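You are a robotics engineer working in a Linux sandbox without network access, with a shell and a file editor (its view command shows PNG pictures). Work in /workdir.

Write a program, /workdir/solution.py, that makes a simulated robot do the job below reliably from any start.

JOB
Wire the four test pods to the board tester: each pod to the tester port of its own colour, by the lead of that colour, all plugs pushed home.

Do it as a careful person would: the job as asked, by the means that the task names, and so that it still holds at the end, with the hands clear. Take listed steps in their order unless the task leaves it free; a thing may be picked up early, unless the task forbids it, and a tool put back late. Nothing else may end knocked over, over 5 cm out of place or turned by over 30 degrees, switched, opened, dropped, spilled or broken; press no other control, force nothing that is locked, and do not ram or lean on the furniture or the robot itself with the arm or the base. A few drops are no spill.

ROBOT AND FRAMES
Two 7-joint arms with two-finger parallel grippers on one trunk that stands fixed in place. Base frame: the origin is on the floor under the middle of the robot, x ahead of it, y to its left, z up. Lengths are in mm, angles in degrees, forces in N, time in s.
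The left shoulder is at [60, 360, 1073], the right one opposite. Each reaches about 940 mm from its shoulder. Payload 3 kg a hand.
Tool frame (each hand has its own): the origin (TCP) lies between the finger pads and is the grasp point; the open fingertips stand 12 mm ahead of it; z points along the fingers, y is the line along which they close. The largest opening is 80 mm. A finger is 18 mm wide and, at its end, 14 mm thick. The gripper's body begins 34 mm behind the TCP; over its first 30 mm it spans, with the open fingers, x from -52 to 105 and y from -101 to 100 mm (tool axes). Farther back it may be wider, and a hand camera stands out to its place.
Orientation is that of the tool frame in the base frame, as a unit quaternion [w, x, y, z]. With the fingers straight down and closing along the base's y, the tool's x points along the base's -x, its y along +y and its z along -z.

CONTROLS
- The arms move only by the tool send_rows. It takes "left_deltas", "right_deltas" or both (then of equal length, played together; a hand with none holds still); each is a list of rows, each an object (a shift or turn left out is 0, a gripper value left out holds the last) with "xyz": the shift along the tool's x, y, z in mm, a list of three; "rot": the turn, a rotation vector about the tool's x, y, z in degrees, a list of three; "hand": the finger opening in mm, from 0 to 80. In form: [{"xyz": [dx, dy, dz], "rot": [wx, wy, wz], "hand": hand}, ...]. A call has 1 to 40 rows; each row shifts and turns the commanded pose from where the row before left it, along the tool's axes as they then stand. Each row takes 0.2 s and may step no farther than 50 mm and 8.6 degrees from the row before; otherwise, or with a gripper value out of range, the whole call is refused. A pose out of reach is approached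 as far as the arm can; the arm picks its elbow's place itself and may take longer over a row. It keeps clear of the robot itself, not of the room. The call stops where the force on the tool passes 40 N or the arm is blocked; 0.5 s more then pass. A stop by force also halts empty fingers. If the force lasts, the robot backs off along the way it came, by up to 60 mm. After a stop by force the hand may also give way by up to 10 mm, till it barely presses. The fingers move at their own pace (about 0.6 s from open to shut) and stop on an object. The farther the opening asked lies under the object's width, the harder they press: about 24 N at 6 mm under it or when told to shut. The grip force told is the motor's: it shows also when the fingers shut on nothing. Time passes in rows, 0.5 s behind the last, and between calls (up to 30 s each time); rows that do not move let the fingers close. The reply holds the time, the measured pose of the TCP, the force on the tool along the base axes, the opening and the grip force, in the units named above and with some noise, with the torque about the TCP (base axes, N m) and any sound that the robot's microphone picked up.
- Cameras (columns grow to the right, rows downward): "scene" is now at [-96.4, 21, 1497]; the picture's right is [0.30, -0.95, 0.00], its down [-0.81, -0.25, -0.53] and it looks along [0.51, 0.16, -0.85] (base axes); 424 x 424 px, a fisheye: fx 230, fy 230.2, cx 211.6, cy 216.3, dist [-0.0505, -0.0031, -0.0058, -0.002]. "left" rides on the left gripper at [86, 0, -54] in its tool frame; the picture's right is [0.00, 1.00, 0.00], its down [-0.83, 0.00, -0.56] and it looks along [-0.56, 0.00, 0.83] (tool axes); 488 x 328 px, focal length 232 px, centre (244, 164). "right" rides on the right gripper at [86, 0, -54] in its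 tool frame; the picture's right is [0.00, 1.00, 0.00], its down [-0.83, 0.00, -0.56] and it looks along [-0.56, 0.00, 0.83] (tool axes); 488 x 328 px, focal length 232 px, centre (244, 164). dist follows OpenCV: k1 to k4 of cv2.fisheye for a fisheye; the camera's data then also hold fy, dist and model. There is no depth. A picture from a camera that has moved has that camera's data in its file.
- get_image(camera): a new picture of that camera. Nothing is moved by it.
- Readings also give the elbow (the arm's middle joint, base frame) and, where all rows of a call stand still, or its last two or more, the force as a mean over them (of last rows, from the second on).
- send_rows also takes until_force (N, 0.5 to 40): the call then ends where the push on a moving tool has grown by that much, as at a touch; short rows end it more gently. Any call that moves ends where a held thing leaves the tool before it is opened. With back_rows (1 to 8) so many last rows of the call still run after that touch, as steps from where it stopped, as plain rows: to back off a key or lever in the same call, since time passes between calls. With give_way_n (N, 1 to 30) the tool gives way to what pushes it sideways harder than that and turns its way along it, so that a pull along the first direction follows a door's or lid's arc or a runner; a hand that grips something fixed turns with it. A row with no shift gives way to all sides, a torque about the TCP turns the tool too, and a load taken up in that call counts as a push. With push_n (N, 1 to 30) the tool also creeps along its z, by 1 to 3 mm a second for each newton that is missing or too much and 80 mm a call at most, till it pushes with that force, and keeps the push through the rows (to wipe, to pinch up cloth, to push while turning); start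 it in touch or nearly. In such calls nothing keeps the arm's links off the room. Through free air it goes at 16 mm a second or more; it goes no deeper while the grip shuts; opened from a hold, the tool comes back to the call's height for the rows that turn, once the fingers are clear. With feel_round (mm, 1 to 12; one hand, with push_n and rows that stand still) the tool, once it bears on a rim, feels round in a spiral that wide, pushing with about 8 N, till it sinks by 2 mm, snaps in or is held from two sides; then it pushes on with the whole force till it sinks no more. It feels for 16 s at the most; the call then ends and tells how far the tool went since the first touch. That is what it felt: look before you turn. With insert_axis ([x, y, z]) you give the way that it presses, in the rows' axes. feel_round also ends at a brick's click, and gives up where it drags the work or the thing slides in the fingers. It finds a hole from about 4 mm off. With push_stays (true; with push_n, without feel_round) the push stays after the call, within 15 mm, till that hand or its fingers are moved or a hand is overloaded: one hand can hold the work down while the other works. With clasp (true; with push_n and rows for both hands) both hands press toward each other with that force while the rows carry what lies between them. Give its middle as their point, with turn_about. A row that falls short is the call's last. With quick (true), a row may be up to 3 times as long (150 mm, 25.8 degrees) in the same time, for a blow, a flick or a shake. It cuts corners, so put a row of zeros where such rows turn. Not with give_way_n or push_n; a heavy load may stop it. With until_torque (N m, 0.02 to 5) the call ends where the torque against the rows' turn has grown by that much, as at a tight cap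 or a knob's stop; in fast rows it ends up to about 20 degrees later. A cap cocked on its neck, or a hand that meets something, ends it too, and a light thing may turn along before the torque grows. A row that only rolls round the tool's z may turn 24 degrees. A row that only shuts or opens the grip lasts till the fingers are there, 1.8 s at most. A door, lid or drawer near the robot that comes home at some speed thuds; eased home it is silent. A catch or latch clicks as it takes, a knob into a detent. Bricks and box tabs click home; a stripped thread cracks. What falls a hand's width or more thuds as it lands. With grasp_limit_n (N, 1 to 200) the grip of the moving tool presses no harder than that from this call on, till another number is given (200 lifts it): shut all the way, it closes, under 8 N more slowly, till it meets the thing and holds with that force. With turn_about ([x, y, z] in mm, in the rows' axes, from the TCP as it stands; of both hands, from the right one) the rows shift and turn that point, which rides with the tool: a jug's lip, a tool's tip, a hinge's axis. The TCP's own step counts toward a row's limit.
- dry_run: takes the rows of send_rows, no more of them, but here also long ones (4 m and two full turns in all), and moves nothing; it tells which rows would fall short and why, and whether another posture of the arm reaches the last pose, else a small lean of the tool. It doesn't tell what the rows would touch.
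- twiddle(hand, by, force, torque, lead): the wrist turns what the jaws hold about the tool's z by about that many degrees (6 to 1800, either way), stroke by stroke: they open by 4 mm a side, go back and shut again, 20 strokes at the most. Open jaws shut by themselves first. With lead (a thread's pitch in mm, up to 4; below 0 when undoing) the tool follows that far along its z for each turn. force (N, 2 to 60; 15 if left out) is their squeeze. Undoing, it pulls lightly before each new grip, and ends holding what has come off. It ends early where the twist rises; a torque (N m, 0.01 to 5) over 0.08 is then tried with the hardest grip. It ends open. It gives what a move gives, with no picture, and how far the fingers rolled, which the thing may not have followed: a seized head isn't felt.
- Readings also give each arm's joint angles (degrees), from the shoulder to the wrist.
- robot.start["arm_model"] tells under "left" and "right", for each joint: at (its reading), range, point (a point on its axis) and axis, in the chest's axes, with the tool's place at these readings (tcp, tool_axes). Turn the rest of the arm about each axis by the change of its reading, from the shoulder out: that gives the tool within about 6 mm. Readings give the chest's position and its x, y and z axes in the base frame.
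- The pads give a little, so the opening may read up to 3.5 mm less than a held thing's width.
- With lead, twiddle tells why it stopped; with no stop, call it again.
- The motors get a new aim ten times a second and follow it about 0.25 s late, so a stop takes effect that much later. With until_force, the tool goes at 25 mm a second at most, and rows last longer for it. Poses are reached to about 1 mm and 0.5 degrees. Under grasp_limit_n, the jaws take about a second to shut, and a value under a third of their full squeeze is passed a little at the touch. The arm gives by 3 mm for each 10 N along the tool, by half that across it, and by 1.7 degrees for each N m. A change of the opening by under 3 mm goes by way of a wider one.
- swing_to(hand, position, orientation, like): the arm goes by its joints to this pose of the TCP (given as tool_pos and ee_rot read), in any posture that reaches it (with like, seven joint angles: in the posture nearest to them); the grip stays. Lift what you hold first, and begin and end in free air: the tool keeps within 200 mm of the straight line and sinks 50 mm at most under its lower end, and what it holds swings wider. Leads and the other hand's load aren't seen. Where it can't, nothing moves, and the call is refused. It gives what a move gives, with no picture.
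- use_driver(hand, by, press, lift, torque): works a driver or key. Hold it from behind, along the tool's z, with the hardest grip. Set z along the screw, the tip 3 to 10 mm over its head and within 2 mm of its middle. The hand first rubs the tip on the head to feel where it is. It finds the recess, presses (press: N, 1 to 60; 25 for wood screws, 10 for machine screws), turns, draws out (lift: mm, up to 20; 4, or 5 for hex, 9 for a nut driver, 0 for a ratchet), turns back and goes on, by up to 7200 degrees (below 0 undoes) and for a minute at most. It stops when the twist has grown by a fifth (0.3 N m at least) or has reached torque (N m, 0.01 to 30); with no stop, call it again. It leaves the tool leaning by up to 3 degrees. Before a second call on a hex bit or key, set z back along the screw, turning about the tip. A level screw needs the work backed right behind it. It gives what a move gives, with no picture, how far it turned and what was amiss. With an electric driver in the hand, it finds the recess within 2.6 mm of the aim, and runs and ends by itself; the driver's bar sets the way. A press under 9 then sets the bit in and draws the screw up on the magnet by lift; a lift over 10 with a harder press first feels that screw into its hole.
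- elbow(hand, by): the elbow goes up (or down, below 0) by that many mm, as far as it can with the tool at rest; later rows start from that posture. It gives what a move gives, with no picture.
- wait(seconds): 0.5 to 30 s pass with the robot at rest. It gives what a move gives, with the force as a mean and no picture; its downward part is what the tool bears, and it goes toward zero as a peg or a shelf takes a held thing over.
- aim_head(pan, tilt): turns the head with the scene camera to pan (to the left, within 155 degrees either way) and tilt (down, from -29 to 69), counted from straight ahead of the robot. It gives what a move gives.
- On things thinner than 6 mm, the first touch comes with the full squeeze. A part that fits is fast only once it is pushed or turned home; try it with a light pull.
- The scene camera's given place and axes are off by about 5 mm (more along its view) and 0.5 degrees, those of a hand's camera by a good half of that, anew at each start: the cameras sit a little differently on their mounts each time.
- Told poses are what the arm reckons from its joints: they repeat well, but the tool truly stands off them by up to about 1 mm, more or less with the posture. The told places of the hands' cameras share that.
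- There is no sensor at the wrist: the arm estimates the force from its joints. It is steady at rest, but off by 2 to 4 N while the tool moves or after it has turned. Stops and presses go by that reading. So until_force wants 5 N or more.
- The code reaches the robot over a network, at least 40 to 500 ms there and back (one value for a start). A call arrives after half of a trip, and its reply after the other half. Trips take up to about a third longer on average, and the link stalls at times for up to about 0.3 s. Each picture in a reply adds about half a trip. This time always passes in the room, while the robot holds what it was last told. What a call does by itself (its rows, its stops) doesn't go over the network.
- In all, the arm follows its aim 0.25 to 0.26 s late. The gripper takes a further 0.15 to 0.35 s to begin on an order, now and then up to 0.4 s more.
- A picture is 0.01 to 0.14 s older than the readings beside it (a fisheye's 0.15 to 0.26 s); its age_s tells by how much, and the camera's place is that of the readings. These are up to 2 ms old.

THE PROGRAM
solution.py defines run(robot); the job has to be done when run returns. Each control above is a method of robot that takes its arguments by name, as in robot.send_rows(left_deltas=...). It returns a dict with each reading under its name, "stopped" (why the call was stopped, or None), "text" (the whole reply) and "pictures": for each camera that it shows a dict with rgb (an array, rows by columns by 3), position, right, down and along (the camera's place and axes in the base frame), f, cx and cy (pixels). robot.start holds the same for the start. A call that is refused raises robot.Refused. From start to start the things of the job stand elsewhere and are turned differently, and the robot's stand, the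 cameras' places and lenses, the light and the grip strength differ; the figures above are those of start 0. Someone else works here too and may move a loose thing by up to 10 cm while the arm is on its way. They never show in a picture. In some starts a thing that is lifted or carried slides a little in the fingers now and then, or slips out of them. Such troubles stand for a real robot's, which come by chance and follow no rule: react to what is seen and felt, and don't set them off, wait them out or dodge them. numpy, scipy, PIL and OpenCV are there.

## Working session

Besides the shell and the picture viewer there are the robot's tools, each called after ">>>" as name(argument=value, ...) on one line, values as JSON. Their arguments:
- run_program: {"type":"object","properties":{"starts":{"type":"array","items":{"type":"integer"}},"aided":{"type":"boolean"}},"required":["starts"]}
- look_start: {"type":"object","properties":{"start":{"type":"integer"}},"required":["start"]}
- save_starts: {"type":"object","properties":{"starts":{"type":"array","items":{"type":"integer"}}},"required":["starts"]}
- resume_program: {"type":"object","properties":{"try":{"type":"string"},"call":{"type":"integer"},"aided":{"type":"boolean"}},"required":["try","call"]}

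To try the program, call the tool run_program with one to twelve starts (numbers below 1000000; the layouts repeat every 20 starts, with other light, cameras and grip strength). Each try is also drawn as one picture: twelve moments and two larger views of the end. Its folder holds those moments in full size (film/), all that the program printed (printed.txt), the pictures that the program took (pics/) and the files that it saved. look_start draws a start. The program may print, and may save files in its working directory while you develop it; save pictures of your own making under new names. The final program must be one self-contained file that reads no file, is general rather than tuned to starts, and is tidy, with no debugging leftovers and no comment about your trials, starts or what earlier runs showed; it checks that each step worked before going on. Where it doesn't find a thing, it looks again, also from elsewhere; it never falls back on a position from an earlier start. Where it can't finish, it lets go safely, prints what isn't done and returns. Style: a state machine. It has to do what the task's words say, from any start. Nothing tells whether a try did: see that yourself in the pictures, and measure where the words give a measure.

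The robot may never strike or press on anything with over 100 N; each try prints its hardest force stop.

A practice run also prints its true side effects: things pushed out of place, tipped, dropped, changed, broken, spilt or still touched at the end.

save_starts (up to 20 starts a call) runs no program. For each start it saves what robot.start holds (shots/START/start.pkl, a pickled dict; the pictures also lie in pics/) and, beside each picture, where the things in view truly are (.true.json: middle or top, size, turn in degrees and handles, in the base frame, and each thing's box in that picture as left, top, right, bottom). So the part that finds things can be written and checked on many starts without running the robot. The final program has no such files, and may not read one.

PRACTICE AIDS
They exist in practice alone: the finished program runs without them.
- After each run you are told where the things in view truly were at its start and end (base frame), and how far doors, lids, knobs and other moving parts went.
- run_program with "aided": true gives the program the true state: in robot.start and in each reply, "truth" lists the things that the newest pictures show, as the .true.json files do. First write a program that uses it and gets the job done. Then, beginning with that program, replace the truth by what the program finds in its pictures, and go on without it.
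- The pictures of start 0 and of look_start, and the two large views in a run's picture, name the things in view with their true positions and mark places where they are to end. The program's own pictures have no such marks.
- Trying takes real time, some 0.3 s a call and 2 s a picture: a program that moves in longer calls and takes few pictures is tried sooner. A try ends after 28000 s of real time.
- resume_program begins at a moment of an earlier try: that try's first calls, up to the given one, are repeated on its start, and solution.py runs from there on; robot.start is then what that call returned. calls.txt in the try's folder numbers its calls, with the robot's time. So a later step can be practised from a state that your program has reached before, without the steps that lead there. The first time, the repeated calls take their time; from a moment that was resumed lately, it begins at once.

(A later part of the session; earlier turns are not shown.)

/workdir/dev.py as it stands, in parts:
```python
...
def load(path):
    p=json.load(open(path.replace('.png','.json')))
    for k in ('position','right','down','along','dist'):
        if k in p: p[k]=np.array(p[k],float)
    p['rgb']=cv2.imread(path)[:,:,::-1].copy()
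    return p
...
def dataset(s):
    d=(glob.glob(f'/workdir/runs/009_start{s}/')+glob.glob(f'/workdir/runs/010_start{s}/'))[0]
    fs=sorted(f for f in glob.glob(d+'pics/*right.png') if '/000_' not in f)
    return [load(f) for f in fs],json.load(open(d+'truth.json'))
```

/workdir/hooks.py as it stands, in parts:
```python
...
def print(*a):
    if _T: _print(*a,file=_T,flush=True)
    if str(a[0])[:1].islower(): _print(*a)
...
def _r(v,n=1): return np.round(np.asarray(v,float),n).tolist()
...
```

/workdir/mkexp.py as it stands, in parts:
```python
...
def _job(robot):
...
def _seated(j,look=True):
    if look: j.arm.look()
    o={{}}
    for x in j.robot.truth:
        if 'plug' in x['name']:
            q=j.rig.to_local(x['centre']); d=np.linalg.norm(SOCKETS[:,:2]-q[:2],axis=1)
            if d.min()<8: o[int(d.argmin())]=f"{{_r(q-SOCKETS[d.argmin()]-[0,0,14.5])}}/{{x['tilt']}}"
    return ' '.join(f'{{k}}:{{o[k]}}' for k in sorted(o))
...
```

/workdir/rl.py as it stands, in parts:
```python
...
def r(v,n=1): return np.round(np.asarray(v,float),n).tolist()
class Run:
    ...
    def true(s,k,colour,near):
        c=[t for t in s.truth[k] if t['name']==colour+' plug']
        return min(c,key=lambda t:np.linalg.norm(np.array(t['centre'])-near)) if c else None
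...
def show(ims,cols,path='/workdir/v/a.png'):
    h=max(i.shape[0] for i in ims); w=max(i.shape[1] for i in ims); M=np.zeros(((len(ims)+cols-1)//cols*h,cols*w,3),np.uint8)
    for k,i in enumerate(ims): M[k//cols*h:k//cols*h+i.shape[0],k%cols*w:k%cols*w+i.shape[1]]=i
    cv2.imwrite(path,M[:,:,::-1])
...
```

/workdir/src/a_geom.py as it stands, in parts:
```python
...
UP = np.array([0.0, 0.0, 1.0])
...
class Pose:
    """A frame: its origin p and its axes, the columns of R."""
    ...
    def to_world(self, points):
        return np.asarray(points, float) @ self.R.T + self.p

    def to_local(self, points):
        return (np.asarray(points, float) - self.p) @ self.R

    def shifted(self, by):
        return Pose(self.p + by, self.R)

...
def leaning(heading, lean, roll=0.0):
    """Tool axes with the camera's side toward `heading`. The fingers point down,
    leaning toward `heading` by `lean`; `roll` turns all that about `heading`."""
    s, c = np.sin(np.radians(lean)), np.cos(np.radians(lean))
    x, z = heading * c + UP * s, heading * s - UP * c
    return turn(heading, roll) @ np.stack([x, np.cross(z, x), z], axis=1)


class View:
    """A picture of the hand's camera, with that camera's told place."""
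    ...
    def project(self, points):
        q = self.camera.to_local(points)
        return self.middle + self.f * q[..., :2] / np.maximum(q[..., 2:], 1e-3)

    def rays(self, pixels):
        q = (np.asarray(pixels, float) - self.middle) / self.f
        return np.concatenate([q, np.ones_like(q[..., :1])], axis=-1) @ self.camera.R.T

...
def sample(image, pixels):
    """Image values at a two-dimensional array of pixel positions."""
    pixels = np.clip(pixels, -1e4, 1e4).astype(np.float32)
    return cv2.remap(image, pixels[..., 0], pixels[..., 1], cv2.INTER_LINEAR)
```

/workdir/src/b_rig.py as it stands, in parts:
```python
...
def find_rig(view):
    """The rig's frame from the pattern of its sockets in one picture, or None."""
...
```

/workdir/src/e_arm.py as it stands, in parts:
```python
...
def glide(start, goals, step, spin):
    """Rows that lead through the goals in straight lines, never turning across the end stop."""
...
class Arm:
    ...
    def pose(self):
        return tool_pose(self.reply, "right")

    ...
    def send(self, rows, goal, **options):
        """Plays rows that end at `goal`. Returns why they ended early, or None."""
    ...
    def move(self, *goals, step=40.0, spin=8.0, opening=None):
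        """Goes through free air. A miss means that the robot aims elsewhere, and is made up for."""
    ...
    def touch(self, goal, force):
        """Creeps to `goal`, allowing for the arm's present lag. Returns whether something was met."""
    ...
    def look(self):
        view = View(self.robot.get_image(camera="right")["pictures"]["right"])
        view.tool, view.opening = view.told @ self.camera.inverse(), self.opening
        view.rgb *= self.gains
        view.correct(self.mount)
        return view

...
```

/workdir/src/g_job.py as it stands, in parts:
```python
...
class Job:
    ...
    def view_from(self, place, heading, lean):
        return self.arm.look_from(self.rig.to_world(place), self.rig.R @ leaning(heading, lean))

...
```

View /workdir/start0/pics/000_scene.png

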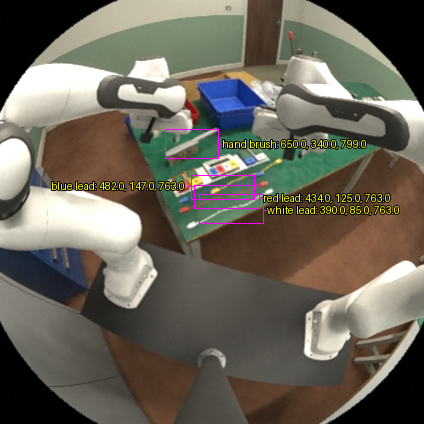

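```bash
cd /workdir && ls runs | tail -50 && ls runs/019_start21 runs/019_start21/film && cat runs/019_start21/printed.txt | tail -40; cat ed.py pp.py rl.py sm.sh mkexp.py
```

```text
009_start2
009_start3
009_start4
009_start5
009_start6
009_start7
009_start8
009_start9
010_start10
010_start11
010_start12
010_start13
010_start14
010_start15
010_start16
010_start17
010_start18
010_start19
011_start0
012_start17
013_start17
014_start17
015_start17
016_start0
016_start17
016_start6
017_start0
018_start1
018_start2
018_start3
018_start4
018_start5
018_start7
019_start20
019_start21
019_start26
019_start37
019_start40
019_start46
020_start37
021_start37
022_start1
023_start1
024_start1
025_start1
026_start1
027_start1
028_start1
029_start1
030_start1
runs/019_start21:
calls.txt
film
film.png
log.pkl
pics
printed.txt
solution.py
trace.txt

runs/019_start21/film:
00_0s.png
01_23s.png
02_43s.png
03_66s.png
04_89s.png
05_108s.png
06_140s.png
07_170s.png
08_220s.png
09_277s.png
10_327s.png
11_384s.png
def sub(f,a,b,cnt=1):
    s=open(f).read(); assert a in s,(f,a); open(f,'w').write(s.replace(a,b,cnt))
def between(f,a,b,new):
    s=open(f).read(); i=s.index(a); j=s.index(b,i+1) if b else len(s); open(f,'w').write(s[:i]+new+s[j:])
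A,B,C,D,E,F,G=('src/'+n+'.py' for n in ('a_geom','b_rig','c_plug','d_bench','e_arm','f_grips','g_job'))
import sys,glob
from mont import mont
# pp.py RUN cols scale n n n ...  (program picture numbers)
d=glob.glob('/workdir/runs/%s*/'%sys.argv[1])[0]+'pics/'
fs=sorted(f for f in glob.glob(d+'*.png') if '/000_' not in f)
mont([fs[int(n)-1] for n in sys.argv[4:]],'/workdir/v/a.png',int(sys.argv[2]),float(sys.argv[3]))
import time,sys,glob,pickle,json,os
import numpy as np,cv2
exec(''.join(open(f).read() for f in sorted(glob.glob('/workdir/src/[a-z]_*.py'))))
def r(v,n=1): return np.round(np.asarray(v,float),n).tolist()
class Run:
    def __init__(s,name):
        s.d=glob.glob('/workdir/runs/%s*/'%name)[0] if '_' not in name else '/workdir/runs/%s/'%name
        s.start,s.log=pickle.load(open(s.d+'log.pkl','rb'))
        fs=sorted(f for f in glob.glob(s.d+'pics/*.png') if '/000_' not in f)
        cam=tool_pose(s.start,'right').inverse()@View(s.start['pictures']['right']).told
        s.v=[None];s.truth=[None];s.call=[None];w=80
        for i,(n,k,o,p) in enumerate(s.log):
            w=o.get('right_width',w)
            if n=='get_image':
                pic=dict(list(p.values())[0]); pic['rgb']=cv2.imread(fs[len(s.v)-1])[:,:,::-1]
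                v=View(pic); v.tool=v.told@cam.inverse(); v.opening=w; s.v.append(v); s.truth.append(o.get('truth',[])); s.call.append(i+1)
        c=s.d+'cal.pkl'
        if os.path.exists(c): a=pickle.load(open(c,'rb'))
        else:
            for k in range(1,5):
                rig=find_rig(s.v[k])
                if rig is not None: break
            vs=s.v[k+1:k+1+len(RIG_VIEWS)]; rig,mount,counts,spread=calibrate(vs,rig); names,g=read_colours(vs,rig)
            a=(rig.p,rig.R,mount.p,mount.R,names,g); pickle.dump(a,open(c,'wb'))
        s.rig,s.mount,s.names,s.g=Pose(*a[:2]),Pose(*a[2:4]),a[4],a[5]
        for v in s.v[1:]: v.correct(s.mount); v.rgb*=s.g
    def pl(s,P):
        R=s.rig.R.T@P.R; x=R[:,0]
        return f"{r(s.rig.to_local(P.p))} {r(np.degrees([np.arctan2(x[0],-x[1]),np.arcsin(x[2]),np.arctan2(R[2,1],R[2,2])]),0)}"
    def true(s,k,colour,near):
        c=[t for t in s.truth[k] if t['name']==colour+' plug']
        return min(c,key=lambda t:np.linalg.norm(np.array(t['centre'])-near)) if c else None
def overlay(view,plugs,centre=None,half=50,scale=5,gain=1.0):
    c=view.project(plugs[0].p if centre is None else centre).round().astype(int)
    M=np.array([[scale,0,-scale*(c[0]-half)+(scale-1)/2],[0,scale,-scale*(c[1]-half)+(scale-1)/2]],float)
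    im=cv2.warpAffine((view.rgb*gain).clip(0,255).astype(np.uint8),M,(2*half*scale,)*2,flags=cv2.INTER_CUBIC)
    for P in plugs:
        pts,al,out,kinds=plug_edges(P.to_local(view.camera.p)); W=P.to_world(pts); vis=visible(view,W)
        for q,k,ok in zip(view.project(W),kinds,vis):
            cv2.circle(im,tuple((M@[q[0],q[1],1]).round().astype(int).tolist()),2,[(255,0,255),(0,255,255),(255,128,0)][k] if ok else (90,90,90),-1)
    return im
def show(ims,cols,path='/workdir/v/a.png'):
    h=max(i.shape[0] for i in ims); w=max(i.shape[1] for i in ims); M=np.zeros(((len(ims)+cols-1)//cols*h,cols*w,3),np.uint8)
    for k,i in enumerate(ims): M[k//cols*h:k//cols*h+i.shape[0],k%cols*w:k%cols*w+i.shape[1]]=i
    cv2.imwrite(path,M[:,:,::-1])
def planimg(plan):
    m=plan.maps
    return np.hstack([plan.rgb.clip(0,255),255*np.stack([m['red']+m['yellow']+m['white'],m['yellow']+m['white'],m['blue']+m['white']],-1).clip(0,1)])[::-1].astype(np.uint8)
#!/bin/bash
# sm.sh RUN pattern : filtered printed output
for d in /workdir/runs/$1*/; do echo "== $(basename $d)"; grep -E "${2:-^[a-z]|held|CHOOSE>|insert_axis|FINISH}" $d/trace.txt | grep -v "^not done" | cut -c1-${3:-150} | sed 's/stopped in row . (right hand)//; s/.push_n., .insert_axis.//; s/tcp in plug//'; done
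import sys,glob,numpy as np
from rl import *
R=Run(sys.argv[1]); A=lambda v:f'np.array({np.asarray(v).tolist()})'
cam=tool_pose(R.start,'right').inverse()@View(R.start['pictures']['right']).told
src=''.join(open(f).read() for f in sorted(glob.glob('src/[a-z]_*.py')))+open('hooks.py').read()
src+=f'''
def _job(robot):
    if 'right' not in robot.start['pictures']:
        robot.start=dict(robot.start,pictures=robot.get_image(camera='right')['pictures'])
    if 'right_tool_pos' not in robot.start:
        robot.start=dict(robot.send_rows(right_deltas=[{{}}]),pictures=robot.start['pictures'])
    j=Job(robot); _J[0]=j
    j.rig=Pose({A(R.rig.p)},{A(R.rig.R)}); j.colours={R.names!r}
    j.arm.mount=Pose({A(R.mount.p)},{A(R.mount.R)}); j.arm.gains={A(R.g)}.astype(np.float32); j.arm.camera=Pose({A(cam.p)},{A(cam.R)})
    return j
def _seated(j,look=True):
    if look: j.arm.look()
    o={{}}
    for x in j.robot.truth:
        if 'plug' in x['name']:
            q=j.rig.to_local(x['centre']); d=np.linalg.norm(SOCKETS[:,:2]-q[:2],axis=1)
            if d.min()<8: o[int(d.argmin())]=f"{{_r(q-SOCKETS[d.argmin()]-[0,0,14.5])}}/{{x['tilt']}}"
    return ' '.join(f'{{k}}:{{o[k]}}' for k in sorted(o))
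'''+open(sys.argv[2]).read()+'\n_run=exp\n'
open('solution.py','w').write(src)
```

View /workdir/runs/019_start21/film.png

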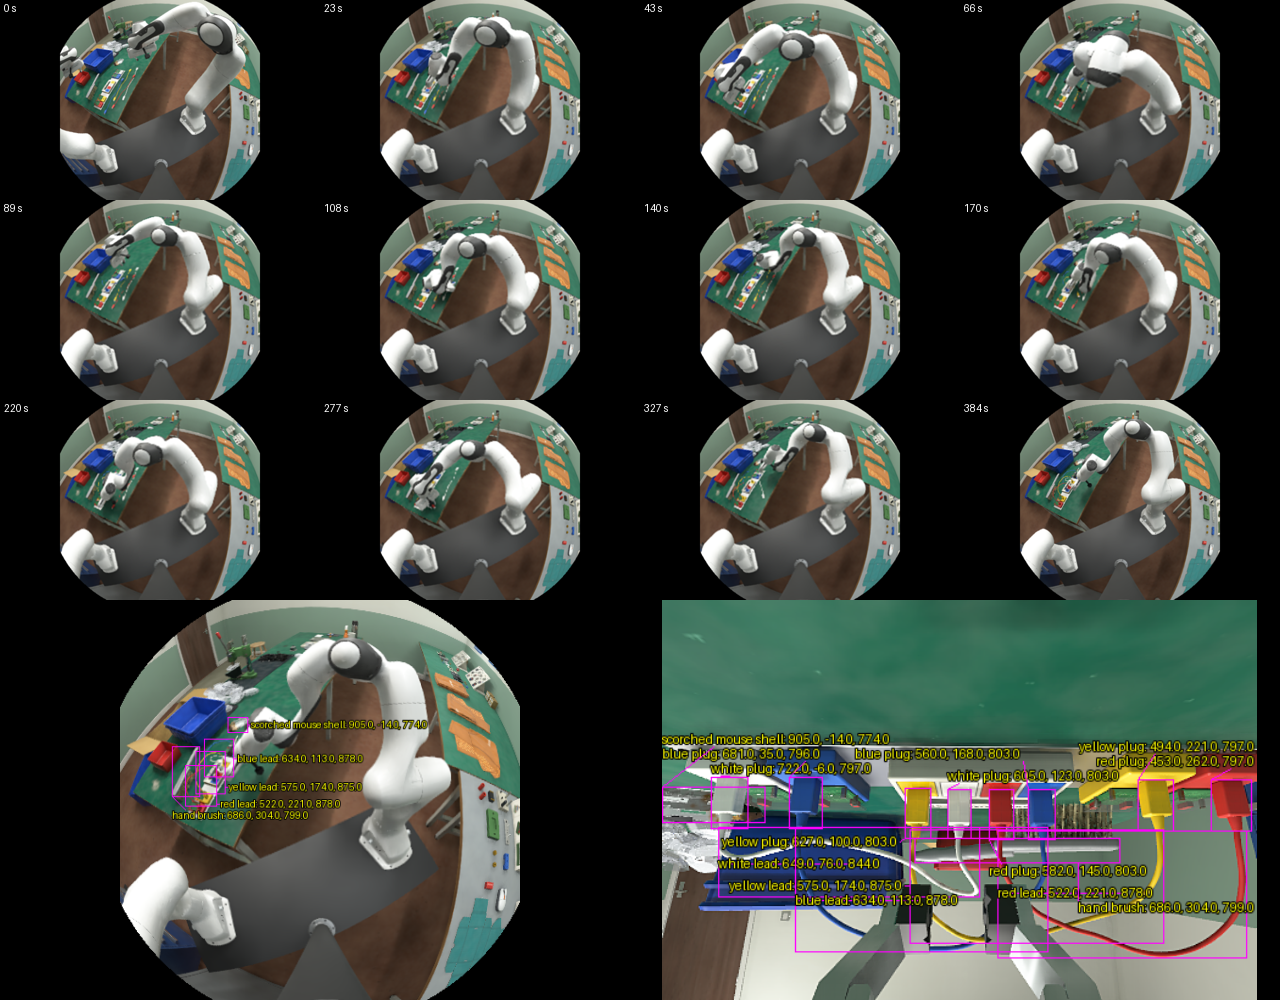

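```bash
cd /workdir && cat runs/019_start21/trace.txt | cut -c1-170 | head -150; ls shots | head -30; cat dev.py | head -40
```

```text
SURVEY>CHOOSE #19 p9 t30  
CHOOSE>APPROACH #25 p12 t39 blue 2 [-228.1, -74.9, 5.0] [-87.0, -1.0, -2.0] 
   loose {'red': [[-158.0, -122.0], [183.0, -149.0]], 'yellow': [[-94.0, -96.0], [247.0, -71.0]], 'blue': [[113.0, -57.0]], 'white': [[-58.0, -172.0], [281.0, -132.0]]}
   watch p13 [0.64, 0.66] [-228.0, -75.4, 4.0] [-87.0, 3.0, 2.0] 
APPROACH>GRIP #28 p13 t47  
   grip {'lean': 30, 'roll': -10, 'reverse': False}
   #30 ['until_force'] at [-225.9, -78.2, 22.2] off [0.1, 0.8, -0.3] F [0.0, 1.0, 1.0] w 24.6  
GRIP>STAGE #31 p13 t51  
   #34 ['until_force'] at [-205.6, -135.1, 20.8] off [0.4, 1.1, 1.7] F [0.0, -0.0, 1.0] w 15.8  stopped in row 3 TOUCH
STAGE>TILT #34 p13 t55 blue 2 [-208.0, -135.4, 5.5] [-102.0, 0.0, 0.0] 
   held p14 [0.4] tcp in plug [-6.3, 0.5, 11.0] lean 50.0 w 16.4 
TILT>CARRY #38 p14 t59  [9.0, 54.0, 48.0, 117.0, 44.0, 18.0, 54.0]
   held p15 [0.65] tcp in plug [-6.3, 0.9, 11.4] lean 50.1 w 16.4 
   aside 0.25
CARRY>INSERT #41 p15 t68  
   held p16 [0.61] tcp in plug [-6.3, 0.9, 11.7] lean 50.1 w 16.4 
   #44 ['until_force'] at [-47.2, -2.2, 54.6] off [-0.5, 1.6, 2.1] F [0.0, 1.0, 3.0] w 16.4  
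   #45 ['push_n', 'feel_round', 'insert_axis'] at [-47.2, -2.8, 47.3] off  F [0.0, 1.0, 1.0] w 16.4 snap stopped in row 2 (right hand): sank
INSERT>RELEASE #45 p16 t74  [67.0, 54.0, -34.0, 100.0, -56.0, -24.0, 72.0]
RELEASE>CHOOSE #48 p16 t79  
CHOOSE>APPROACH #54 p19 t86 blue 6 [122.8, -54.2, 5.2] [72.0, -4.0, 1.0] 
   loose {'red': [[-159.0, -121.0], [183.0, -149.0]], 'yellow': [[-93.0, -102.0], [247.0, -71.0]], 'white': [[-58.0, -172.0], [287.0, -131.0]]}
   watch p20 [0.5, 0.49] [122.3, -54.9, 6.6] [71.0, -3.0, 2.0] 
APPROACH>GRIP #57 p20 t93  
   grip {'lean': 30, 'roll': 10, 'reverse': False}
   #59 ['until_force'] at [119.4, -57.0, 22.9] off [-0.0, 0.7, -0.1] F [-1.0, 1.0, -1.0] w 25.4  
GRIP>STAGE #60 p20 t98  
   #63 ['until_force'] at [100.7, -183.0, 21.7] off [0.3, 1.4, 2.4] F [1.0, -1.0, 1.0] w 15.8  stopped in row 3 TOUCH
STAGE>TILT #63 p20 t102 blue 6 [102.3, -184.9, 5.5] [56.0, 0.0, 0.0] 
   held p21 [0.44] tcp in plug [-7.5, 0.7, 11.6] lean 49.8 w 16.2 
TILT>CARRY #67 p21 t108  [25.0, 47.0, 22.0, 100.0, -56.0, 82.0, -23.0]
   held p22 [0.59] tcp in plug [-7.4, 0.8, 11.6] lean 50.0 w 16.2 
   aside -0.16
CARRY>INSERT #70 p22 t116  
   held p23 [0.51] tcp in plug [-7.4, 0.7, 11.7] lean 50.3 w 16.2 
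   #73 ['until_force'] at [133.1, -12.0, 50.3] off [1.0, 0.8, 2.4] F [-2.0, -1.0, 3.0] w 16.2  
   #74 ['push_n', 'feel_round', 'insert_axis'] at [133.0, -13.4, 42.3] off  F [-1.0, 0.0, 0.0] w 16.2 snap stopped in row 2 (right hand): sank
INSERT>RELEASE #74 p23 t122  [16.0, 51.0, 13.0, 107.0, -21.0, -17.0, -2.0]
RELEASE>CHOOSE #77 p23 t126  
CHOOSE>APPROACH #83 p26 t133 yellow 5 [246.5, -71.2, 4.9] [95.0, -2.0, 2.0] 
   loose {'red': [[-158.0, -122.0], [182.0, -149.0]], 'yellow': [[-93.0, -102.0]], 'white': [[-58.0, -172.0], [287.0, -132.0]]}
   watch p27 [0.72, 0.73] [246.3, -71.6, 4.4] [94.0, -2.0, 1.0] 
APPROACH>GRIP #86 p27 t140  
   grip {'lean': 30, 'roll': 10, 'reverse': False}
   #88 ['until_force'] at [243.9, -75.3, 22.1] off [-0.4, -0.6, -0.4] F [-1.0, -2.0, -0.0] w 25.2  
GRIP>STAGE #89 p27 t144  
   #92 ['until_force'] at [284.4, -91.3, 20.8] off [0.3, 0.1, 1.9] F [2.0, -0.0, 4.0] w 15.8  
STAGE>TILT #92 p27 t148 yellow 5 [286.3, -91.6, 5.5] [94.0, 0.0, 0.0] 
   held p28 [0.41] tcp in plug [-7.2, 0.8, 12.0] lean 50.4 w 16.2 
TILT>CARRY #96 p28 t152  [16.0, 50.0, 13.0, 95.0, -87.0, 52.0, -48.0]
   held p29 [0.55] tcp in plug [-7.2, 0.9, 12.3] lean 50.5 w 16.2 
   aside -0.01
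CARRY>INSERT #99 p29 t161  
   held p30 [0.55] tcp in plug [-7.6, 1.0, 12.2] lean 50.9 w 16.2 
   #102 ['until_force'] at [48.6, -3.2, 56.0] off [-0.3, 0.3, 0.6] F [-1.0, 1.0, 2.0] w 16.2  
   #103 ['push_n', 'feel_round', 'insert_axis'] at [48.5, -4.1, 48.5] off  F [-0.0, 1.0, 0.0] w 16.2 snap stopped in row 2 (right hand): sank
INSERT>RELEASE #103 p30 t170  [34.0, 47.0, 2.0, 108.0, -17.0, -17.0, 8.0]
RELEASE>CHOOSE #106 p30 t175  
CHOOSE>APPROACH #112 p33 t182 yellow 1 [-47.2, -106.8, 5.4] [-46.0, -0.0, -0.0] 
   loose {'red': [[-158.0, -122.0], [183.0, -149.0]], 'white': [[-58.0, -173.0], [287.0, -131.0]]}
   watch p34 [0.82, 0.81] [-47.0, -107.1, 5.0] [-46.0, 1.0, 5.0] 
APPROACH>GRIP #115 p34 t187  
   grip {'lean': 30, 'roll': -10, 'reverse': False}
   #117 ['until_force'] at [-43.1, -107.2, 22.5] off [0.1, 0.1, -0.2] F [-0.0, -0.0, 0.0] w 25.2  
GRIP>STAGE #118 p34 t192  
   #121 ['until_force'] at [-104.8, -175.7, 20.6] off [-0.1, 0.0, 1.0] F [-3.0, -0.0, 3.0] w 15.8  
STAGE>TILT #121 p34 t195 yellow 1 [-107.0, -177.1, 5.5] [-46.0, 0.0, 0.0] 
   held p35 [0.6] tcp in plug [-6.5, 0.7, 11.0] lean 49.7 w 16.4 
TILT>CARRY #125 p35 t199  [17.0, 53.0, 30.0, 95.0, 10.0, 74.0, 39.0]
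   held p36 [0.62] tcp in plug [-6.2, 0.9, 11.0] lean 50.1 w 16.2 
   aside 0.08
CARRY>INSERT #128 p36 t208  
   held p37 [0.55] tcp in plug [-6.3, 0.9, 11.0] lean 50.3 w 16.2 
   #131 ['until_force'] at [-131.8, -11.1, 48.8] off [-0.2, -0.3, 1.9] F [0.0, 1.0, 1.0] w 16.2  stopped in row 3 TOUCH
   #132 ['push_n', 'feel_round', 'insert_axis'] at [-131.6, -13.8, 41.3] off  F [-1.0, 1.0, 2.0] w 16.2 snap stopped in row 2 (right hand): sank
INSERT>RELEASE #132 p37 t220  [34.0, 48.0, 17.0, 95.0, -116.0, 11.0, 108.0]
RELEASE>CHOOSE #135 p37 t224  
CHOOSE>APPROACH #141 p40 t231 red 3 [182.6, -149.3, 7.2] [84.0, 1.0, -7.0] 
   loose {'red': [[-158.0, -122.0]], 'white': [[-58.0, -173.0], [287.0, -131.0]]}
   watch p41 [0.63, 0.63] [182.0, -149.4, 7.6] [84.0, 2.0, -10.0] 
APPROACH>GRIP #144 p41 t238  
   grip {'lean': 50.0, 'roll': 0, 'reverse': False}
   #146 ['until_force'] at [176.6, -148.7, 15.7] off [-0.5, 0.6, -1.0] F [-0.0, -0.0, 0.0] w 25.2  
   held p42 [0.54] tcp in plug [-5.9, 0.5, 8.7] lean 48.2 w 16.4 
GRIP>CARRY #148 p42 t243  
   held p43 [0.58] tcp in plug [-6.1, 0.8, 9.2] lean 48.1 w 16.5 
   aside -0.19
CARRY>INSERT #151 p43 t251  
   held p44 [0.58] tcp in plug [-6.0, 0.6, 9.6] lean 48.0 w 16.5 
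   #154 ['until_force'] at [-15.9, -0.6, 54.0] off [-0.3, 0.7, -0.4] F [1.0, 1.0, 3.0] w 16.4  
   #155 ['push_n', 'feel_round', 'insert_axis'] at [-15.6, -0.8, 47.0] off  F [0.0, 1.0, 1.0] w 16.4 snap stopped in row 2 (right hand): sank
INSERT>RELEASE #155 p44 t257  [9.0, 55.0, 34.0, 94.0, -121.0, 12.0, 93.0]
RELEASE>CHOOSE #158 p44 t262  
CHOOSE>APPROACH #164 p47 t269 red 0 [-157.4, -122.7, 5.1] [-24.0, -0.0, -3.0] 
   loose {'white': [[-58.0, -172.0], [287.0, -131.0]]}
   watch p48 [0.73, 0.74] [-157.0, -122.0, 3.7] [-23.0, -2.0, -9.0] 
APPROACH>GRIP #167 p48 t274  
   grip {'lean': 30, 'roll': 0, 'reverse': False}
   #169 ['until_force'] at [-156.1, -121.0, 19.2] off [-0.1, -0.5, 0.1] F [2.0, 2.0, -1.0] w 25.4  
GRIP>STAGE #170 p48 t279  
   #173 ['until_force'] at [-195.7, -149.7, 19.5] off [-0.1, 0.1, 0.4] F [-1.0, -1.0, -0.0] w 16.2  
STAGE>TILT #173 p48 t282 red 0 [-197.0, -152.0, 5.5] [-23.0, 0.0, 0.0] 
   held p49 [0.59] tcp in plug [-7.0, 0.6, 11.9] lean 50.1 w 16.2 
TILT>CARRY #177 p49 t286  [22.0, 74.0, 50.0, 70.0, -18.0, 94.0, 46.0]
   held p50 [0.69] tcp in plug [-6.8, 0.9, 12.2] lean 50.4 w 16.2 
   aside -0.04
CARRY>INSERT #180 p50 t293  
   held p51 [0.64] tcp in plug [-6.9, 0.9, 12.4] lean 50.7 w 16.2 
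   #183 ['until_force'] at [-189.3, -12.8, 49.6] off [0.2, -0.6, 1.0] F [-1.0, 1.0, 3.0] w 16.2  
   #184 ['push_n', 'feel_round', 'insert_axis'] at [-189.4, -13.8, 41.9] off  F [-1.0, -1.0, 0.0] w 16.2 snap stopped in row 2 (right hand): sank
INSERT>RELEASE #184 p51 t299  [28.0, 53.0, 31.0, 96.0, -113.0, 21.0, 100.0]
RELEASE>CHOOSE #187 p51 t304  
CHOOSE>APPROACH #193 p54 t310 white 7 [287.3, -131.4, 5.8] [97.0, 0.0, 0.0] 
   loose {'white': [[-58.0, -173.0]]}
   watch p55 [0.73, 0.74] [281.2, -132.4, 5.2] [97.0, -4.0, -0.0] 
APPROACH>GRIP #196 p55 t316  
   grip {'lean': 50.0, 'roll': 0, 'reverse': False}
   #198 ['until_force'] at [276.5, -133.0, 15.2] off [0.4, 0.4, -0.0] F [1.0, 1.0, -0.0] w 25.2  
   held p56 [0.44] tcp in plug [-5.8, 0.9, 9.7] lean 54.2 w 16.4 
GRIP>CARRY #200 p56 t321  
   held p57 [0.41] tcp in plug [-5.8, 1.0, 9.3] lean 53.4 w 16.5 
   aside 0.02
CARRY>INSERT #203 p57 t330  
   held p58 [0.41] tcp in plug [-5.7, 0.9, 9.1] lean 53.4 w 16.5 
   #206 ['until_force'] at [191.5, -9.0, 49.2] off [-0.1, 0.7, 2.3] F [-2.0, 1.0, 4.0] w 16.4  
   #207 ['push_n', 'feel_round', 'insert_axis'] at [190.4, -9.8, 40.7] off  F [-1.0, -0.0, 1.0] w 16.4 snap stopped in row 2 (right hand): sank
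INSERT>RELEASE #207 p58 t336  [-1.0, 57.0, 25.0, 96.0, -57.0, -2.0, 20.0]
RELEASE>CHOOSE #210 p58 t340  
CHOOSE>APPROACH #216 p61 t347 white 4 [-36.5, -150.6, 4.8] [-49.0, -0.0, 1.0] 
   loose {}
   watch p62 [0.8, 0.8] [-37.0, -150.8, 5.7] [-48.0, 2.0, -0.0] 
APPROACH>GRIP #219 p62 t351  
   grip {'lean': 30, 'roll': 0, 'reverse': False}
   #221 ['until_force'] at [-36.4, -149.3, 18.9] off [-0.5, 1.0, 0.4] F [0.0, 1.0, 2.0] w 25.4  
GRIP>STAGE #222 p62 t356  
   #225 ['until_force'] at [4.2, -150.2, 19.0] off [-0.0, 0.6, 0.7] F [2.0, -0.0, 2.0] w 16.2  
STAGE>TILT #225 p62 t359 white 4 [3.0, -150.8, 5.5] [-48.0, 0.0, 0.0] 
   held p63 [0.5] tcp in plug [-6.2, 0.9, 11.7] lean 50.3 w 16.2 
TILT>CARRY #229 p63 t364  [1.0, 65.0, 42.0, 82.0, -8.0, 85.0, 44.0]
   held p64 [0.44] tcp in plug [-6.0, 0.9, 11.5] lean 50.2 w 16.2 
   aside -0.06
CARRY>INSERT #232 p64 t371  
   held p65 [0.46] tcp in plug [-6.1, 1.0, 11.4] lean 50.3 w 16.2 
   #235 ['until_force'] at [17.2, -1.9, 56.3] off [0.4, 1.3, 3.5] F [-0.0, -1.0, 0.0] w 16.2  stopped in row 3 TOUCH
   #236 ['push_n', 'feel_round', 'insert_axis'] at [16.9, -4.8, 47.1] off  F [-1.0, 0.0, 2.0] w 16.2 snap stopped in row 2 (right hand): sank
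INSERT>RELEASE #236 p65 t380  [13.0, 52.0, 25.0, 93.0, -116.0, 5.0, 91.0]
RELEASE>CHOOSE #239 p65 t384  
CHOOSE>CHECK #239 p65 t384  
CHECK>FINISH #239 p65 t384  
FINISH>DONE #239 p65 t384  
0
1
10
11
12
13
14
15
16
17
18
19
2
3
4
5
6
7
8
9
import numpy as np,cv2,json,pickle,glob,os
def load(path):
    p=json.load(open(path.replace('.png','.json')))
    for k in ('position','right','down','along','dist'):
        if k in p: p[k]=np.array(p[k],float)
    p['rgb']=cv2.imread(path)[:,:,::-1].copy()
    return p
def proj(p,P):
    d=np.asarray(P,float)-p['position']
    x,y,z=d@p['right'],d@p['down'],d@p['along']
    if p.get('model')=='fisheye':
        r=np.hypot(x,y)+1e-9; t=np.arctan2(r,z); k=p['dist']
        td=t*(1+k[0]*t**2+k[1]*t**4+k[2]*t**6+k[3]*t**8)
        return np.stack([p['cx']+p['f']*td*x/r,p['cy']+p['fy']*td*y/r],-1)
    z=np.where(z>1,z,1e-3)
    return np.stack([p['cx']+p['f']*x/z,p['cy']+p['f']*y/z],-1)
def ray(p,uv):
    uv=np.asarray(uv,float)
    return p['along']+((uv[...,0]-p['cx'])/p['f'])[...,None]*p['right']+((uv[...,1]-p['cy'])/p['f'])[...,None]*p['down']
def hit(p,uv,z):
    r=ray(p,uv); return p['position']+r*((z-p['position'][2])/r[...,2])[...,None]
def tri(ps,uvs):
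    A=np.zeros((3,3));b=np.zeros(3)
    for p,uv in zip(ps,uvs):
        r=ray(p,uv); r/=np.linalg.norm(r); M=np.eye(3)-np.outer(r,r); A+=M; b+=M@p['position']
    X=np.linalg.solve(A,b)
    return X,[np.round(proj(p,X)-uv,2).tolist() for p,uv in zip(ps,uvs)]
def rect(p,o,U,V,ur,vr,res):
    us=np.arange(ur[0],ur[1],res); vs=np.arange(vr[1],vr[0],-res)
    P=np.asarray(o,float)+us[None,:,None]*np.asarray(U)+vs[:,None,None]*np.asarray(V)
    m=proj(p,P).astype(np.float32)
    return cv2.remap(p['rgb'],m[...,0],m[...,1],cv2.INTER_CUBIC)
def save(path,rgb): cv2.imwrite(path,np.ascontiguousarray(rgb[:,:,::-1]))
def grid(img,ur,vr,res,step=10,lab=20):
    img=np.ascontiguousarray(img.copy()); ov=img.copy()
    for u in np.arange(np.ceil(ur[0]/step)*step,ur[1],step):
        x=int(round((u-ur[0])/res)); cv2.line(ov,(x,0),(x,img.shape[0]),(255,0,255),1)
    for v in np.arange(np.ceil(vr[0]/step)*step,vr[1],step):
        y=int(round((vr[1]-v)/res)); cv2.line(ov,(0,y),(img.shape[1],y),(255,0,255),1)
    img=cv2.addWeighted(img,.65,ov,.35,0)
```

```bash
cd /workdir && sed -n 40,80p dev.py; python3 - <<'E'
import json,glob
f=glob.glob('/workdir/shots/10/pics/*scene*.true.json')[0]
print(open(f).read()[:600])
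E
```

```text
    img=cv2.addWeighted(img,.65,ov,.35,0)
    for u in np.arange(np.ceil(ur[0]/lab)*lab,ur[1],lab): cv2.putText(img,str(int(u)),(int((u-ur[0])/res)+2,12),0,.4,(0,255,255),1)
    for v in np.arange(np.ceil(vr[0]/lab)*lab,vr[1],lab): cv2.putText(img,str(int(v)),(2,int((vr[1]-v)/res)-2),0,.4,(0,255,255),1)
    return img
U=np.array([1,-1,0])/2**.5;V=np.array([1,1,0])/2**.5;Z=np.array([0,0,1.])
def dataset(s):
    d=(glob.glob(f'/workdir/runs/009_start{s}/')+glob.glob(f'/workdir/runs/010_start{s}/'))[0]
    fs=sorted(f for f in glob.glob(d+'pics/*right.png') if '/000_' not in f)
    return [load(f) for f in fs],json.load(open(d+'truth.json'))
{"time_s": 0.0, "things": [{"name": "white lead", "centre": [458.0, -70.0, 763.0], "corners": [[561.0, -179.0, 765.0], [561.0, -179.0, 765.0], [356.0, 38.0, 765.0], [356.0, 38.0, 765.0]], "top_z": 765.0, "box": [231, 236, 286, 270]}, {"name": "white plug", "centre": [575.0, -194.0, 765.0], "size": [17.0, 11.0, 47.0], "yaw": -137.0, "tilt": 90, "foot_top_z": [760.0, 771.0]}, {"name": "red lead", "centre": [512.0, -65.0, 763.0], "corners": [[612.0, -175.0, 765.0], [612.0, -175.0, 765.0], [411.0, 44.0, 765.0], [411.0, 44.0, 765.0]], "top_z": 765.0, "box": [232, 227, 286, 259]}, {"name": "red plug
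```

```bash
cd /workdir && cat > lay.py <<'E'
from rl import *
import dev
out={}
for s in range(20):
    ps,tr=dev.dataset(s)
    rig=None
    for p in ps:
        rig=find_rig(View(p))
        if rig is not None: break
    th={}
    for f in glob.glob(f'shots/{s}/pics/*.true.json'):
        for t in json.load(open(f))['things']:
            if 'plug' in t['name']: th[(t['name'][0],tuple(t['centre']))]=t
    def walk(o):
        if isinstance(o,dict):
            if 'name' in o and 'plug' in o['name']: th.setdefault((o['name'][0],tuple(o['centre'])),o)
            else:
                for v in o.values(): walk(v)
        elif isinstance(o,list):
            for v in o: walk(v)
    walk(tr)
    L={}
    for (c,p),t in th.items():
        q=rig.to_local(p)
        if not any(np.linalg.norm(q[:2]-x)<6 for x in L.get(c,[])): L.setdefault(c,[]).append(q[:2])
    out[s]=(rig.p,rig.R,L)
    print(s,r(rig.p[:2],0),' '.join(c+':'+'/'.join(f'{q[0]:.0f},{q[1]:.0f}' for q in sorted(v,key=lambda q:q[0])) for c,v in sorted(L.items(),key=lambda kv:-np.mean(kv[1],0)[1])))
pickle.dump(out,open('lay.pkl','wb'))
E
python3 lay.py
```

```text
0 [549.0, 164.0] y:-78,-69/263,-46 b:-205,-51/135,-73 r:-223,-92/117,-127 w:-227,-166/115,-171
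1 [587.0, 133.0] b:-224,-78/117,-60 y:-90,-99/250,-75 r:-155,-124/186,-152 w:-55,-175/285,-135
2 [619.0, 27.0] b:-178,-50/163,-67 y:-177,-87/162,-98 w:-74,-170/256,-92 r:-155,-124/182,-143
3 [623.0, 91.0] b:-220,-97/117,-60 y:-89,-107/247,-107 r:-91,-138/249,-158 w:-159,-183/182,-173
4 [592.0, 125.0] b:-225,-64/116,-63 y:-66,-83/275,-66 r:-175,-148/166,-141 w:-138,-181/204,-184
5 [693.0, 94.0] b:-201,-61/139,-70 y:-83,-75/257,-82 r:-136,-122/205,-128 w:-164,-184/177,-174
6 [551.0, 94.0] b:-231,-48/110,-54 y:-134,-101/207,-87 r:-211,-139/130,-126 w:-172,-186/169,-181
7 [588.0, 61.0] b:-198,-100/140,-60 r:-58,-68/276,-115 y:-202,-140/136,-99 w:-131,-193/209,-178
8 [732.0, 58.0] b:-210,-65/128,-47 y:-89,-67/250,-71 r:-152,-130/189,-132 w:-176,-171/165,-187
9 [589.0, 60.0] b:-194,-87/148,-68 w:-59,-164/271,-84 r:-211,-130/128,-157 y:-121,-157/212,-161
10 [586.0, 57.0] y:-74,-33/258,-105 b:-232,-79/107,-73 r:-137,-131/203,-147 w:-172,-174/169,-186
11 [691.0, 20.0] b:-200,-63/141,-60 y:-108,-104/232,-84 r:-189,-142/152,-130 w:-108,-167/232,-141
12 [690.0, 16.0] y:-71,-47/268,-40 b:-196,-104/144,-73 r:-145,-141/195,-120 w:-219,-185/122,-185
13 [659.0, 58.0] b:-203,-49/139,-47 y:-90,-72/251,-52 r:-212,-130/130,-129 w:-83,-178/258,-158
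14 [588.0, 58.0] b:-137,-61/204,-58 y:-186,-95/155,-106 r:-226,-136/113,-150 w:-56,-177/277,-123
15 [624.0, 161.0] b:-124,-45/217,-43 y:-167,-81/173,-89 w:-109,-150/232,-142 r:-189,-173/150,-134
16 [590.0, 58.0] b:-183,-56/158,-56 y:-164,-90/177,-90 w:-102,-168/237,-135 r:-180,-134/157,-172
17 [590.0, 134.0] b:-189,-54/152,-55 y:-161,-95/181,-93 r:-139,-146/201,-130 w:-203,-188/137,-188
18 [624.0, 163.0] b:-223,-48/118,-43 y:-162,-90/179,-87 r:-180,-134/160,-126 w:-135,-180/206,-170
19 [583.0, 58.0] b:-175,-46/167,-44 y:-124,-56/216,-84 r:-227,-87/112,-130 w:-118,-184/222,-168
```

```bash
cd /workdir && cat > t1.py <<'E'
from rl import *
R=Run('019_start21')
def draw(v,scale=2):
    im=cv2.resize(v.rgb.clip(0,255).astype(np.uint8),None,fx=scale,fy=scale,interpolation=cv2.INTER_CUBIC)
    return im
show([draw(R.v[k])[::-1,::-1][130:560] for k in (7,8)],1)
E
python3 t1.py
```

```text
(no output)
```

View /workdir/v/a.png

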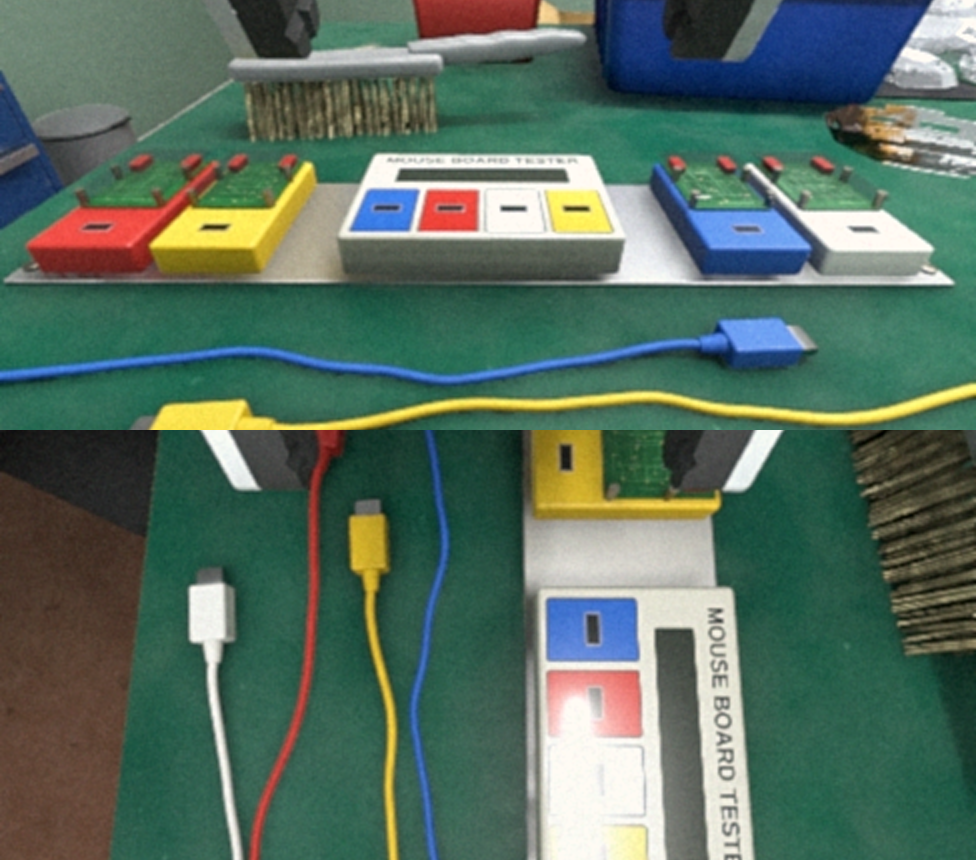

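```bash
cd /workdir && cat > t1.py <<'E'
from rl import *
R=Run('019_start21')
def px(v,x,y): return np.array([487-(x-.5)/2,327-(y+130-.5)/2])
v=R.v[7]
for name,(x,y) in dict(postR=(265,191),postL=(183,191),swR=(290,157),swL=(238,157),swRfront=(286,163),plate=(480,279),platelow=(480,284),podback=(313,165)).items():
    ray=R.rig.R.T@v.rays(px(v,x,y)); c=R.rig.to_local(v.camera.p)
    print(name,[(z,r((c+ray*(z-c[2])/ray[2])[:2],0)) for z in ((0,3,7) if 'plate' in name else (22,28,34,40))])
import itertools
ims=[]
for k in (5,6):
    v=R.v[k]; P=R.rig.to_world([-150,45,28]); 
for k in (5,8,4):
    v=R.v[k]
    xs,ys=np.arange(-230,-90,.4),np.arange(110,-25,-.4)
    W=R.rig.to_world(np.stack([*np.meshgrid(xs,ys),np.full((len(ys),len(xs)),32.)],-1))
    im=sample(v.rgb,v.project(W)).clip(0,255).astype(np.uint8).copy()
    for y in range(-20,101,20): cv2.putText(im,str(y),(0,int((110-y)/.4)),0,.4,(255,0,255),1); cv2.line(im,(25,int((110-y)/.4)),(350,int((110-y)/.4)),(255,0,255),1)
    ims.append(im)
show(ims,3)
E
python3 t1.py
```

```text
postR [(22, [-122.0, 35.0]), (28, [-116.0, 25.0]), (34, [-110.0, 15.0]), (40, [-105.0, 5.0])]
postL [(22, [-167.0, 35.0]), (28, [-159.0, 25.0]), (34, [-152.0, 14.0]), (40, [-144.0, 4.0])]
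swR [(22, [-123.0, 78.0]), (28, [-117.0, 66.0]), (34, [-112.0, 54.0]), (40, [-106.0, 42.0])]
swL [(22, [-156.0, 78.0]), (28, [-149.0, 66.0]), (34, [-142.0, 54.0]), (40, [-135.0, 42.0])]
swRfront [(22, [-123.0, 70.0]), (28, [-117.0, 58.0]), (34, [-111.0, 46.0]), (40, [-106.0, 35.0])]
plate [(0, [-0.0, -13.0]), (3, [-0.0, -16.0]), (7, [-0.0, -21.0])]
platelow [(0, [-0.0, -16.0]), (3, [-0.0, -20.0]), (7, [-0.0, -24.0])]
podback [(22, [-105.0, 67.0]), (28, [-100.0, 56.0]), (34, [-95.0, 44.0]), (40, [-90.0, 32.0])]
```

View /workdir/v/a.png

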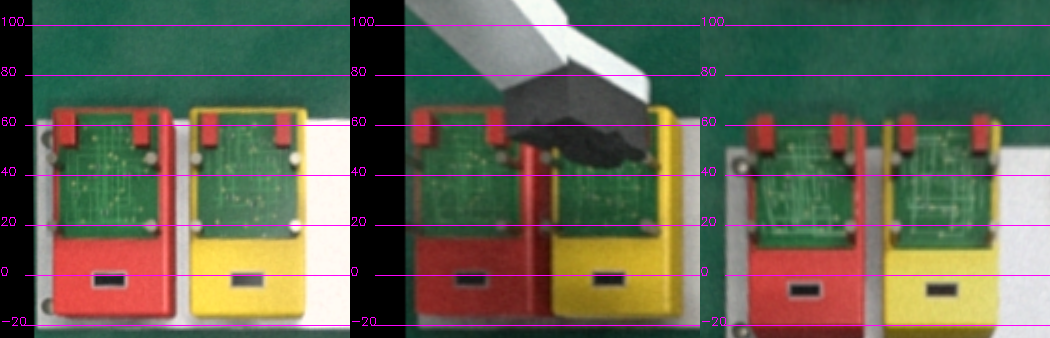

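```bash
cd /workdir
cat > e3.py <<'E'
def _loose(j,colour,look=True):
    if look: j.arm.look()
    return [(_r(j.rig.to_local(x['centre'])),x['yaw'],x['tilt']) for x in j.robot.truth if x['name']==colour+' plug']
def exp(robot):
    j=_job(robot); a=j.arm; rig=j.rig
    j.view_from((170,-150,240),-Y,14)
    print('before',_loose(j,'yellow',False),_seated(j,False))
    p=[np.array(q[0]) for q in _loose(j,'yellow',False) if q[0][2]<15][0]
    R=rig.R@leaning(-Y,-25.0)
    edge=R@np.array([9.0,0,12.3])
    tool=Pose(rig.to_world([p[0],p[1]+3,11.0])-edge,R)
    a.move(tool.shifted(100*UP),tool.shifted(12*UP),opening=0.0)
    met=a.touch(tool.shifted(-8*UP),6.0)
    print('met',met,_r(a.pose.p-tool.p),_r(a.aim.p-tool.p),_r(np.array(a.reply['right_contact_force'])@rig.R))
    goal=tool.shifted(-3.0*UP); a.send(glide(a.aim,[goal],4,4)+[{},{}],goal)
    print('pressed',_r(a.pose.p-tool.p),_r(np.array(a.reply['right_contact_force'])@rig.R),_loose(j,'yellow'))
    for k in range(2):
        goal=a.aim.shifted(-25*rig.R[:,1]); a.send(glide(a.aim,[goal],5,4)+[{},{}],goal)
        print('dragged',_r(rig.to_local(a.pose.p)),_r(np.array(a.reply['right_contact_force'])@rig.R),_loose(j,'yellow'))
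    a.move(a.aim.shifted(60*UP))
    print('after',_loose(j,'yellow'))
E
python3 mkexp.py 018_start2 e3.py; sed -n 80,85p runs/018_start2/calls.txt | cut -c1-100
```

```text
80 144.9 s send_rows
81 145.2 s get_image
82 147.4 s send_rows
83 147.7 s get_image
84 150.6 s dry_run
85 155.2 s send_rows
```

>>> resume_program(try="018_start2", call=83, aided=true)

```text
start 2: the program ran to its end; ended at 166 s after 12 calls; force stops 0; side effects: none; picture: runs/031_start2/film.png
truly, at the start (base frame, mm): white lead middle [591.0, -129.0, 763.0]; white plug middle [447.0, -41.0, 765.0], turned -127.0 degrees; white plug middle [735.0, -219.0, 765.0], turned -118.0 degrees; red lead middle [534.0, -77.0, 764.0]; red plug middle [422.0, 49.0, 765.0], turned -136.0 degrees; red plug middle [647.0, -203.0, 765.0], turned -138.0 degrees; yellow lead middle [546.0, -36.0, 763.0]; yellow plug middle [432.0, 90.0, 765.0], turned -138.0 degrees; yellow plug middle [665.0, -157.0, 765.0], turned -133.0 degrees; blue lead middle [573.0, -9.0, 763.0]; blue plug middle [458.0, 117.0, 765.0], turned -138.0 degrees; blue plug middle [687.0, -135.0, 765.0], turned -138.0 degrees; hand brush middle [721.0, 198.0, 799.0], turned 143.0 degrees
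truly, at the end (base frame, mm): white lead middle [591.0, -129.0, 763.0]; white plug middle [447.0, -41.0, 765.0], turned -126.0 degrees; white plug middle [735.0, -219.0, 765.0], turned -118.0 degrees; red lead middle [533.0, -78.0, 764.0]; red plug middle [409.0, 36.0, 765.0], turned -123.0 degrees; red plug middle [647.0, -203.0, 765.0], turned -137.0 degrees; yellow lead middle [544.0, -38.0, 763.0]; yellow plug middle [426.0, 85.0, 765.0], turned -138.0 degrees; yellow plug middle [665.0, -157.0, 765.0], turned -133.0 degrees; blue lead middle [668.0, 5.0, 879.0]; blue plug middle [595.0, 62.0, 803.0], turned -45.0 degrees; blue plug middle [716.0, -71.0, 796.0], turned 135.0 degrees; hand brush middle [721.0, 198.0, 799.0], turned 143.0 degrees
before [([-182.9, -86.2, 4.8], -138.0, 90), ([156.5, -96.0, 4.8], -133.0, 90)] 2:[0.1, 0.3, 0.3]/1 6:[-0.3, 0.9, -0.7]/0
met True [-0.0, 0.6, 0.0] [-0.2, -0.3, 0.1] [0.6, -1.3, 1.0]
pressed [0.1, 0.7, -0.2] [2.0, -1.6, 7.0] [([-182.9, -86.2, 4.8], -138.0, 90), ([156.5, -96.0, 4.8], -133.0, 90)]
dragged [-183.5, -105.0, 23.5] [-0.5, -1.1, 4.6] [([-183.7, -93.9, 7.8], -136.0, 90), ([156.5, -96.0, 4.8], -133.0, 90)]
dragged [-183.5, -129.3, 22.8] [0.5, -0.6, -0.3] [([-183.7, -93.9, 4.8], -138.0, 90), ([156.5, -96.0, 4.8], -133.0, 90)]
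after [([-183.7, -93.9, 4.8], -138.0, 90), ([156.5, -96.0, 4.8], -133.0, 90)]
```

```bash
cd /workdir && cat > e3.py <<'E'
def _loose(j,colour,look=True):
    if look: j.arm.look()
    return [(_r(j.rig.to_local(x['centre'])),x['yaw'],x['tilt']) for x in j.robot.truth if x['name']==colour+' plug']
def exp(robot):
    j=_job(robot); a=j.arm; rig=j.rig
    j.view_from((170,-150,240),-Y,14)
    P=[np.array(q[0]) for q in _loose(j,'yellow',False) if q[0][2]<15]
    for p,lean,z in ((P[1],-25.,5.),(P[0],-10.,6.)):
        R=rig.R@leaning(-Y,lean)
        edge=R@np.array([9.0,0,12.3])
        tool=Pose(rig.to_world([p[0],p[1]+14,z])-edge,R)
        a.move(tool.shifted(100*UP),tool.shifted(14*UP),opening=0.0)
        met=a.touch(tool,8.0)
        print('met',met,_r(a.pose.p-tool.p),_r(a.aim.p-tool.p),_r(np.array(a.reply['right_contact_force'])@rig.R))
        for k in range(3):
            goal=a.aim.shifted(-18*rig.R[:,1]); met=a.touch(goal,10.)
            print('dragged',met,_r(rig.to_local(a.pose.p)),_r(np.array(a.reply['right_contact_force'])@rig.R),min(_loose(j,'yellow'),key=lambda q:abs(q[0][0]-p[0])))
        a.move(a.aim.shifted(60*UP))
    print('after',_loose(j,'yellow'),_seated(j,False))
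E
python3 mkexp.py 018_start2 e3.py
```

```text
(no output)
```

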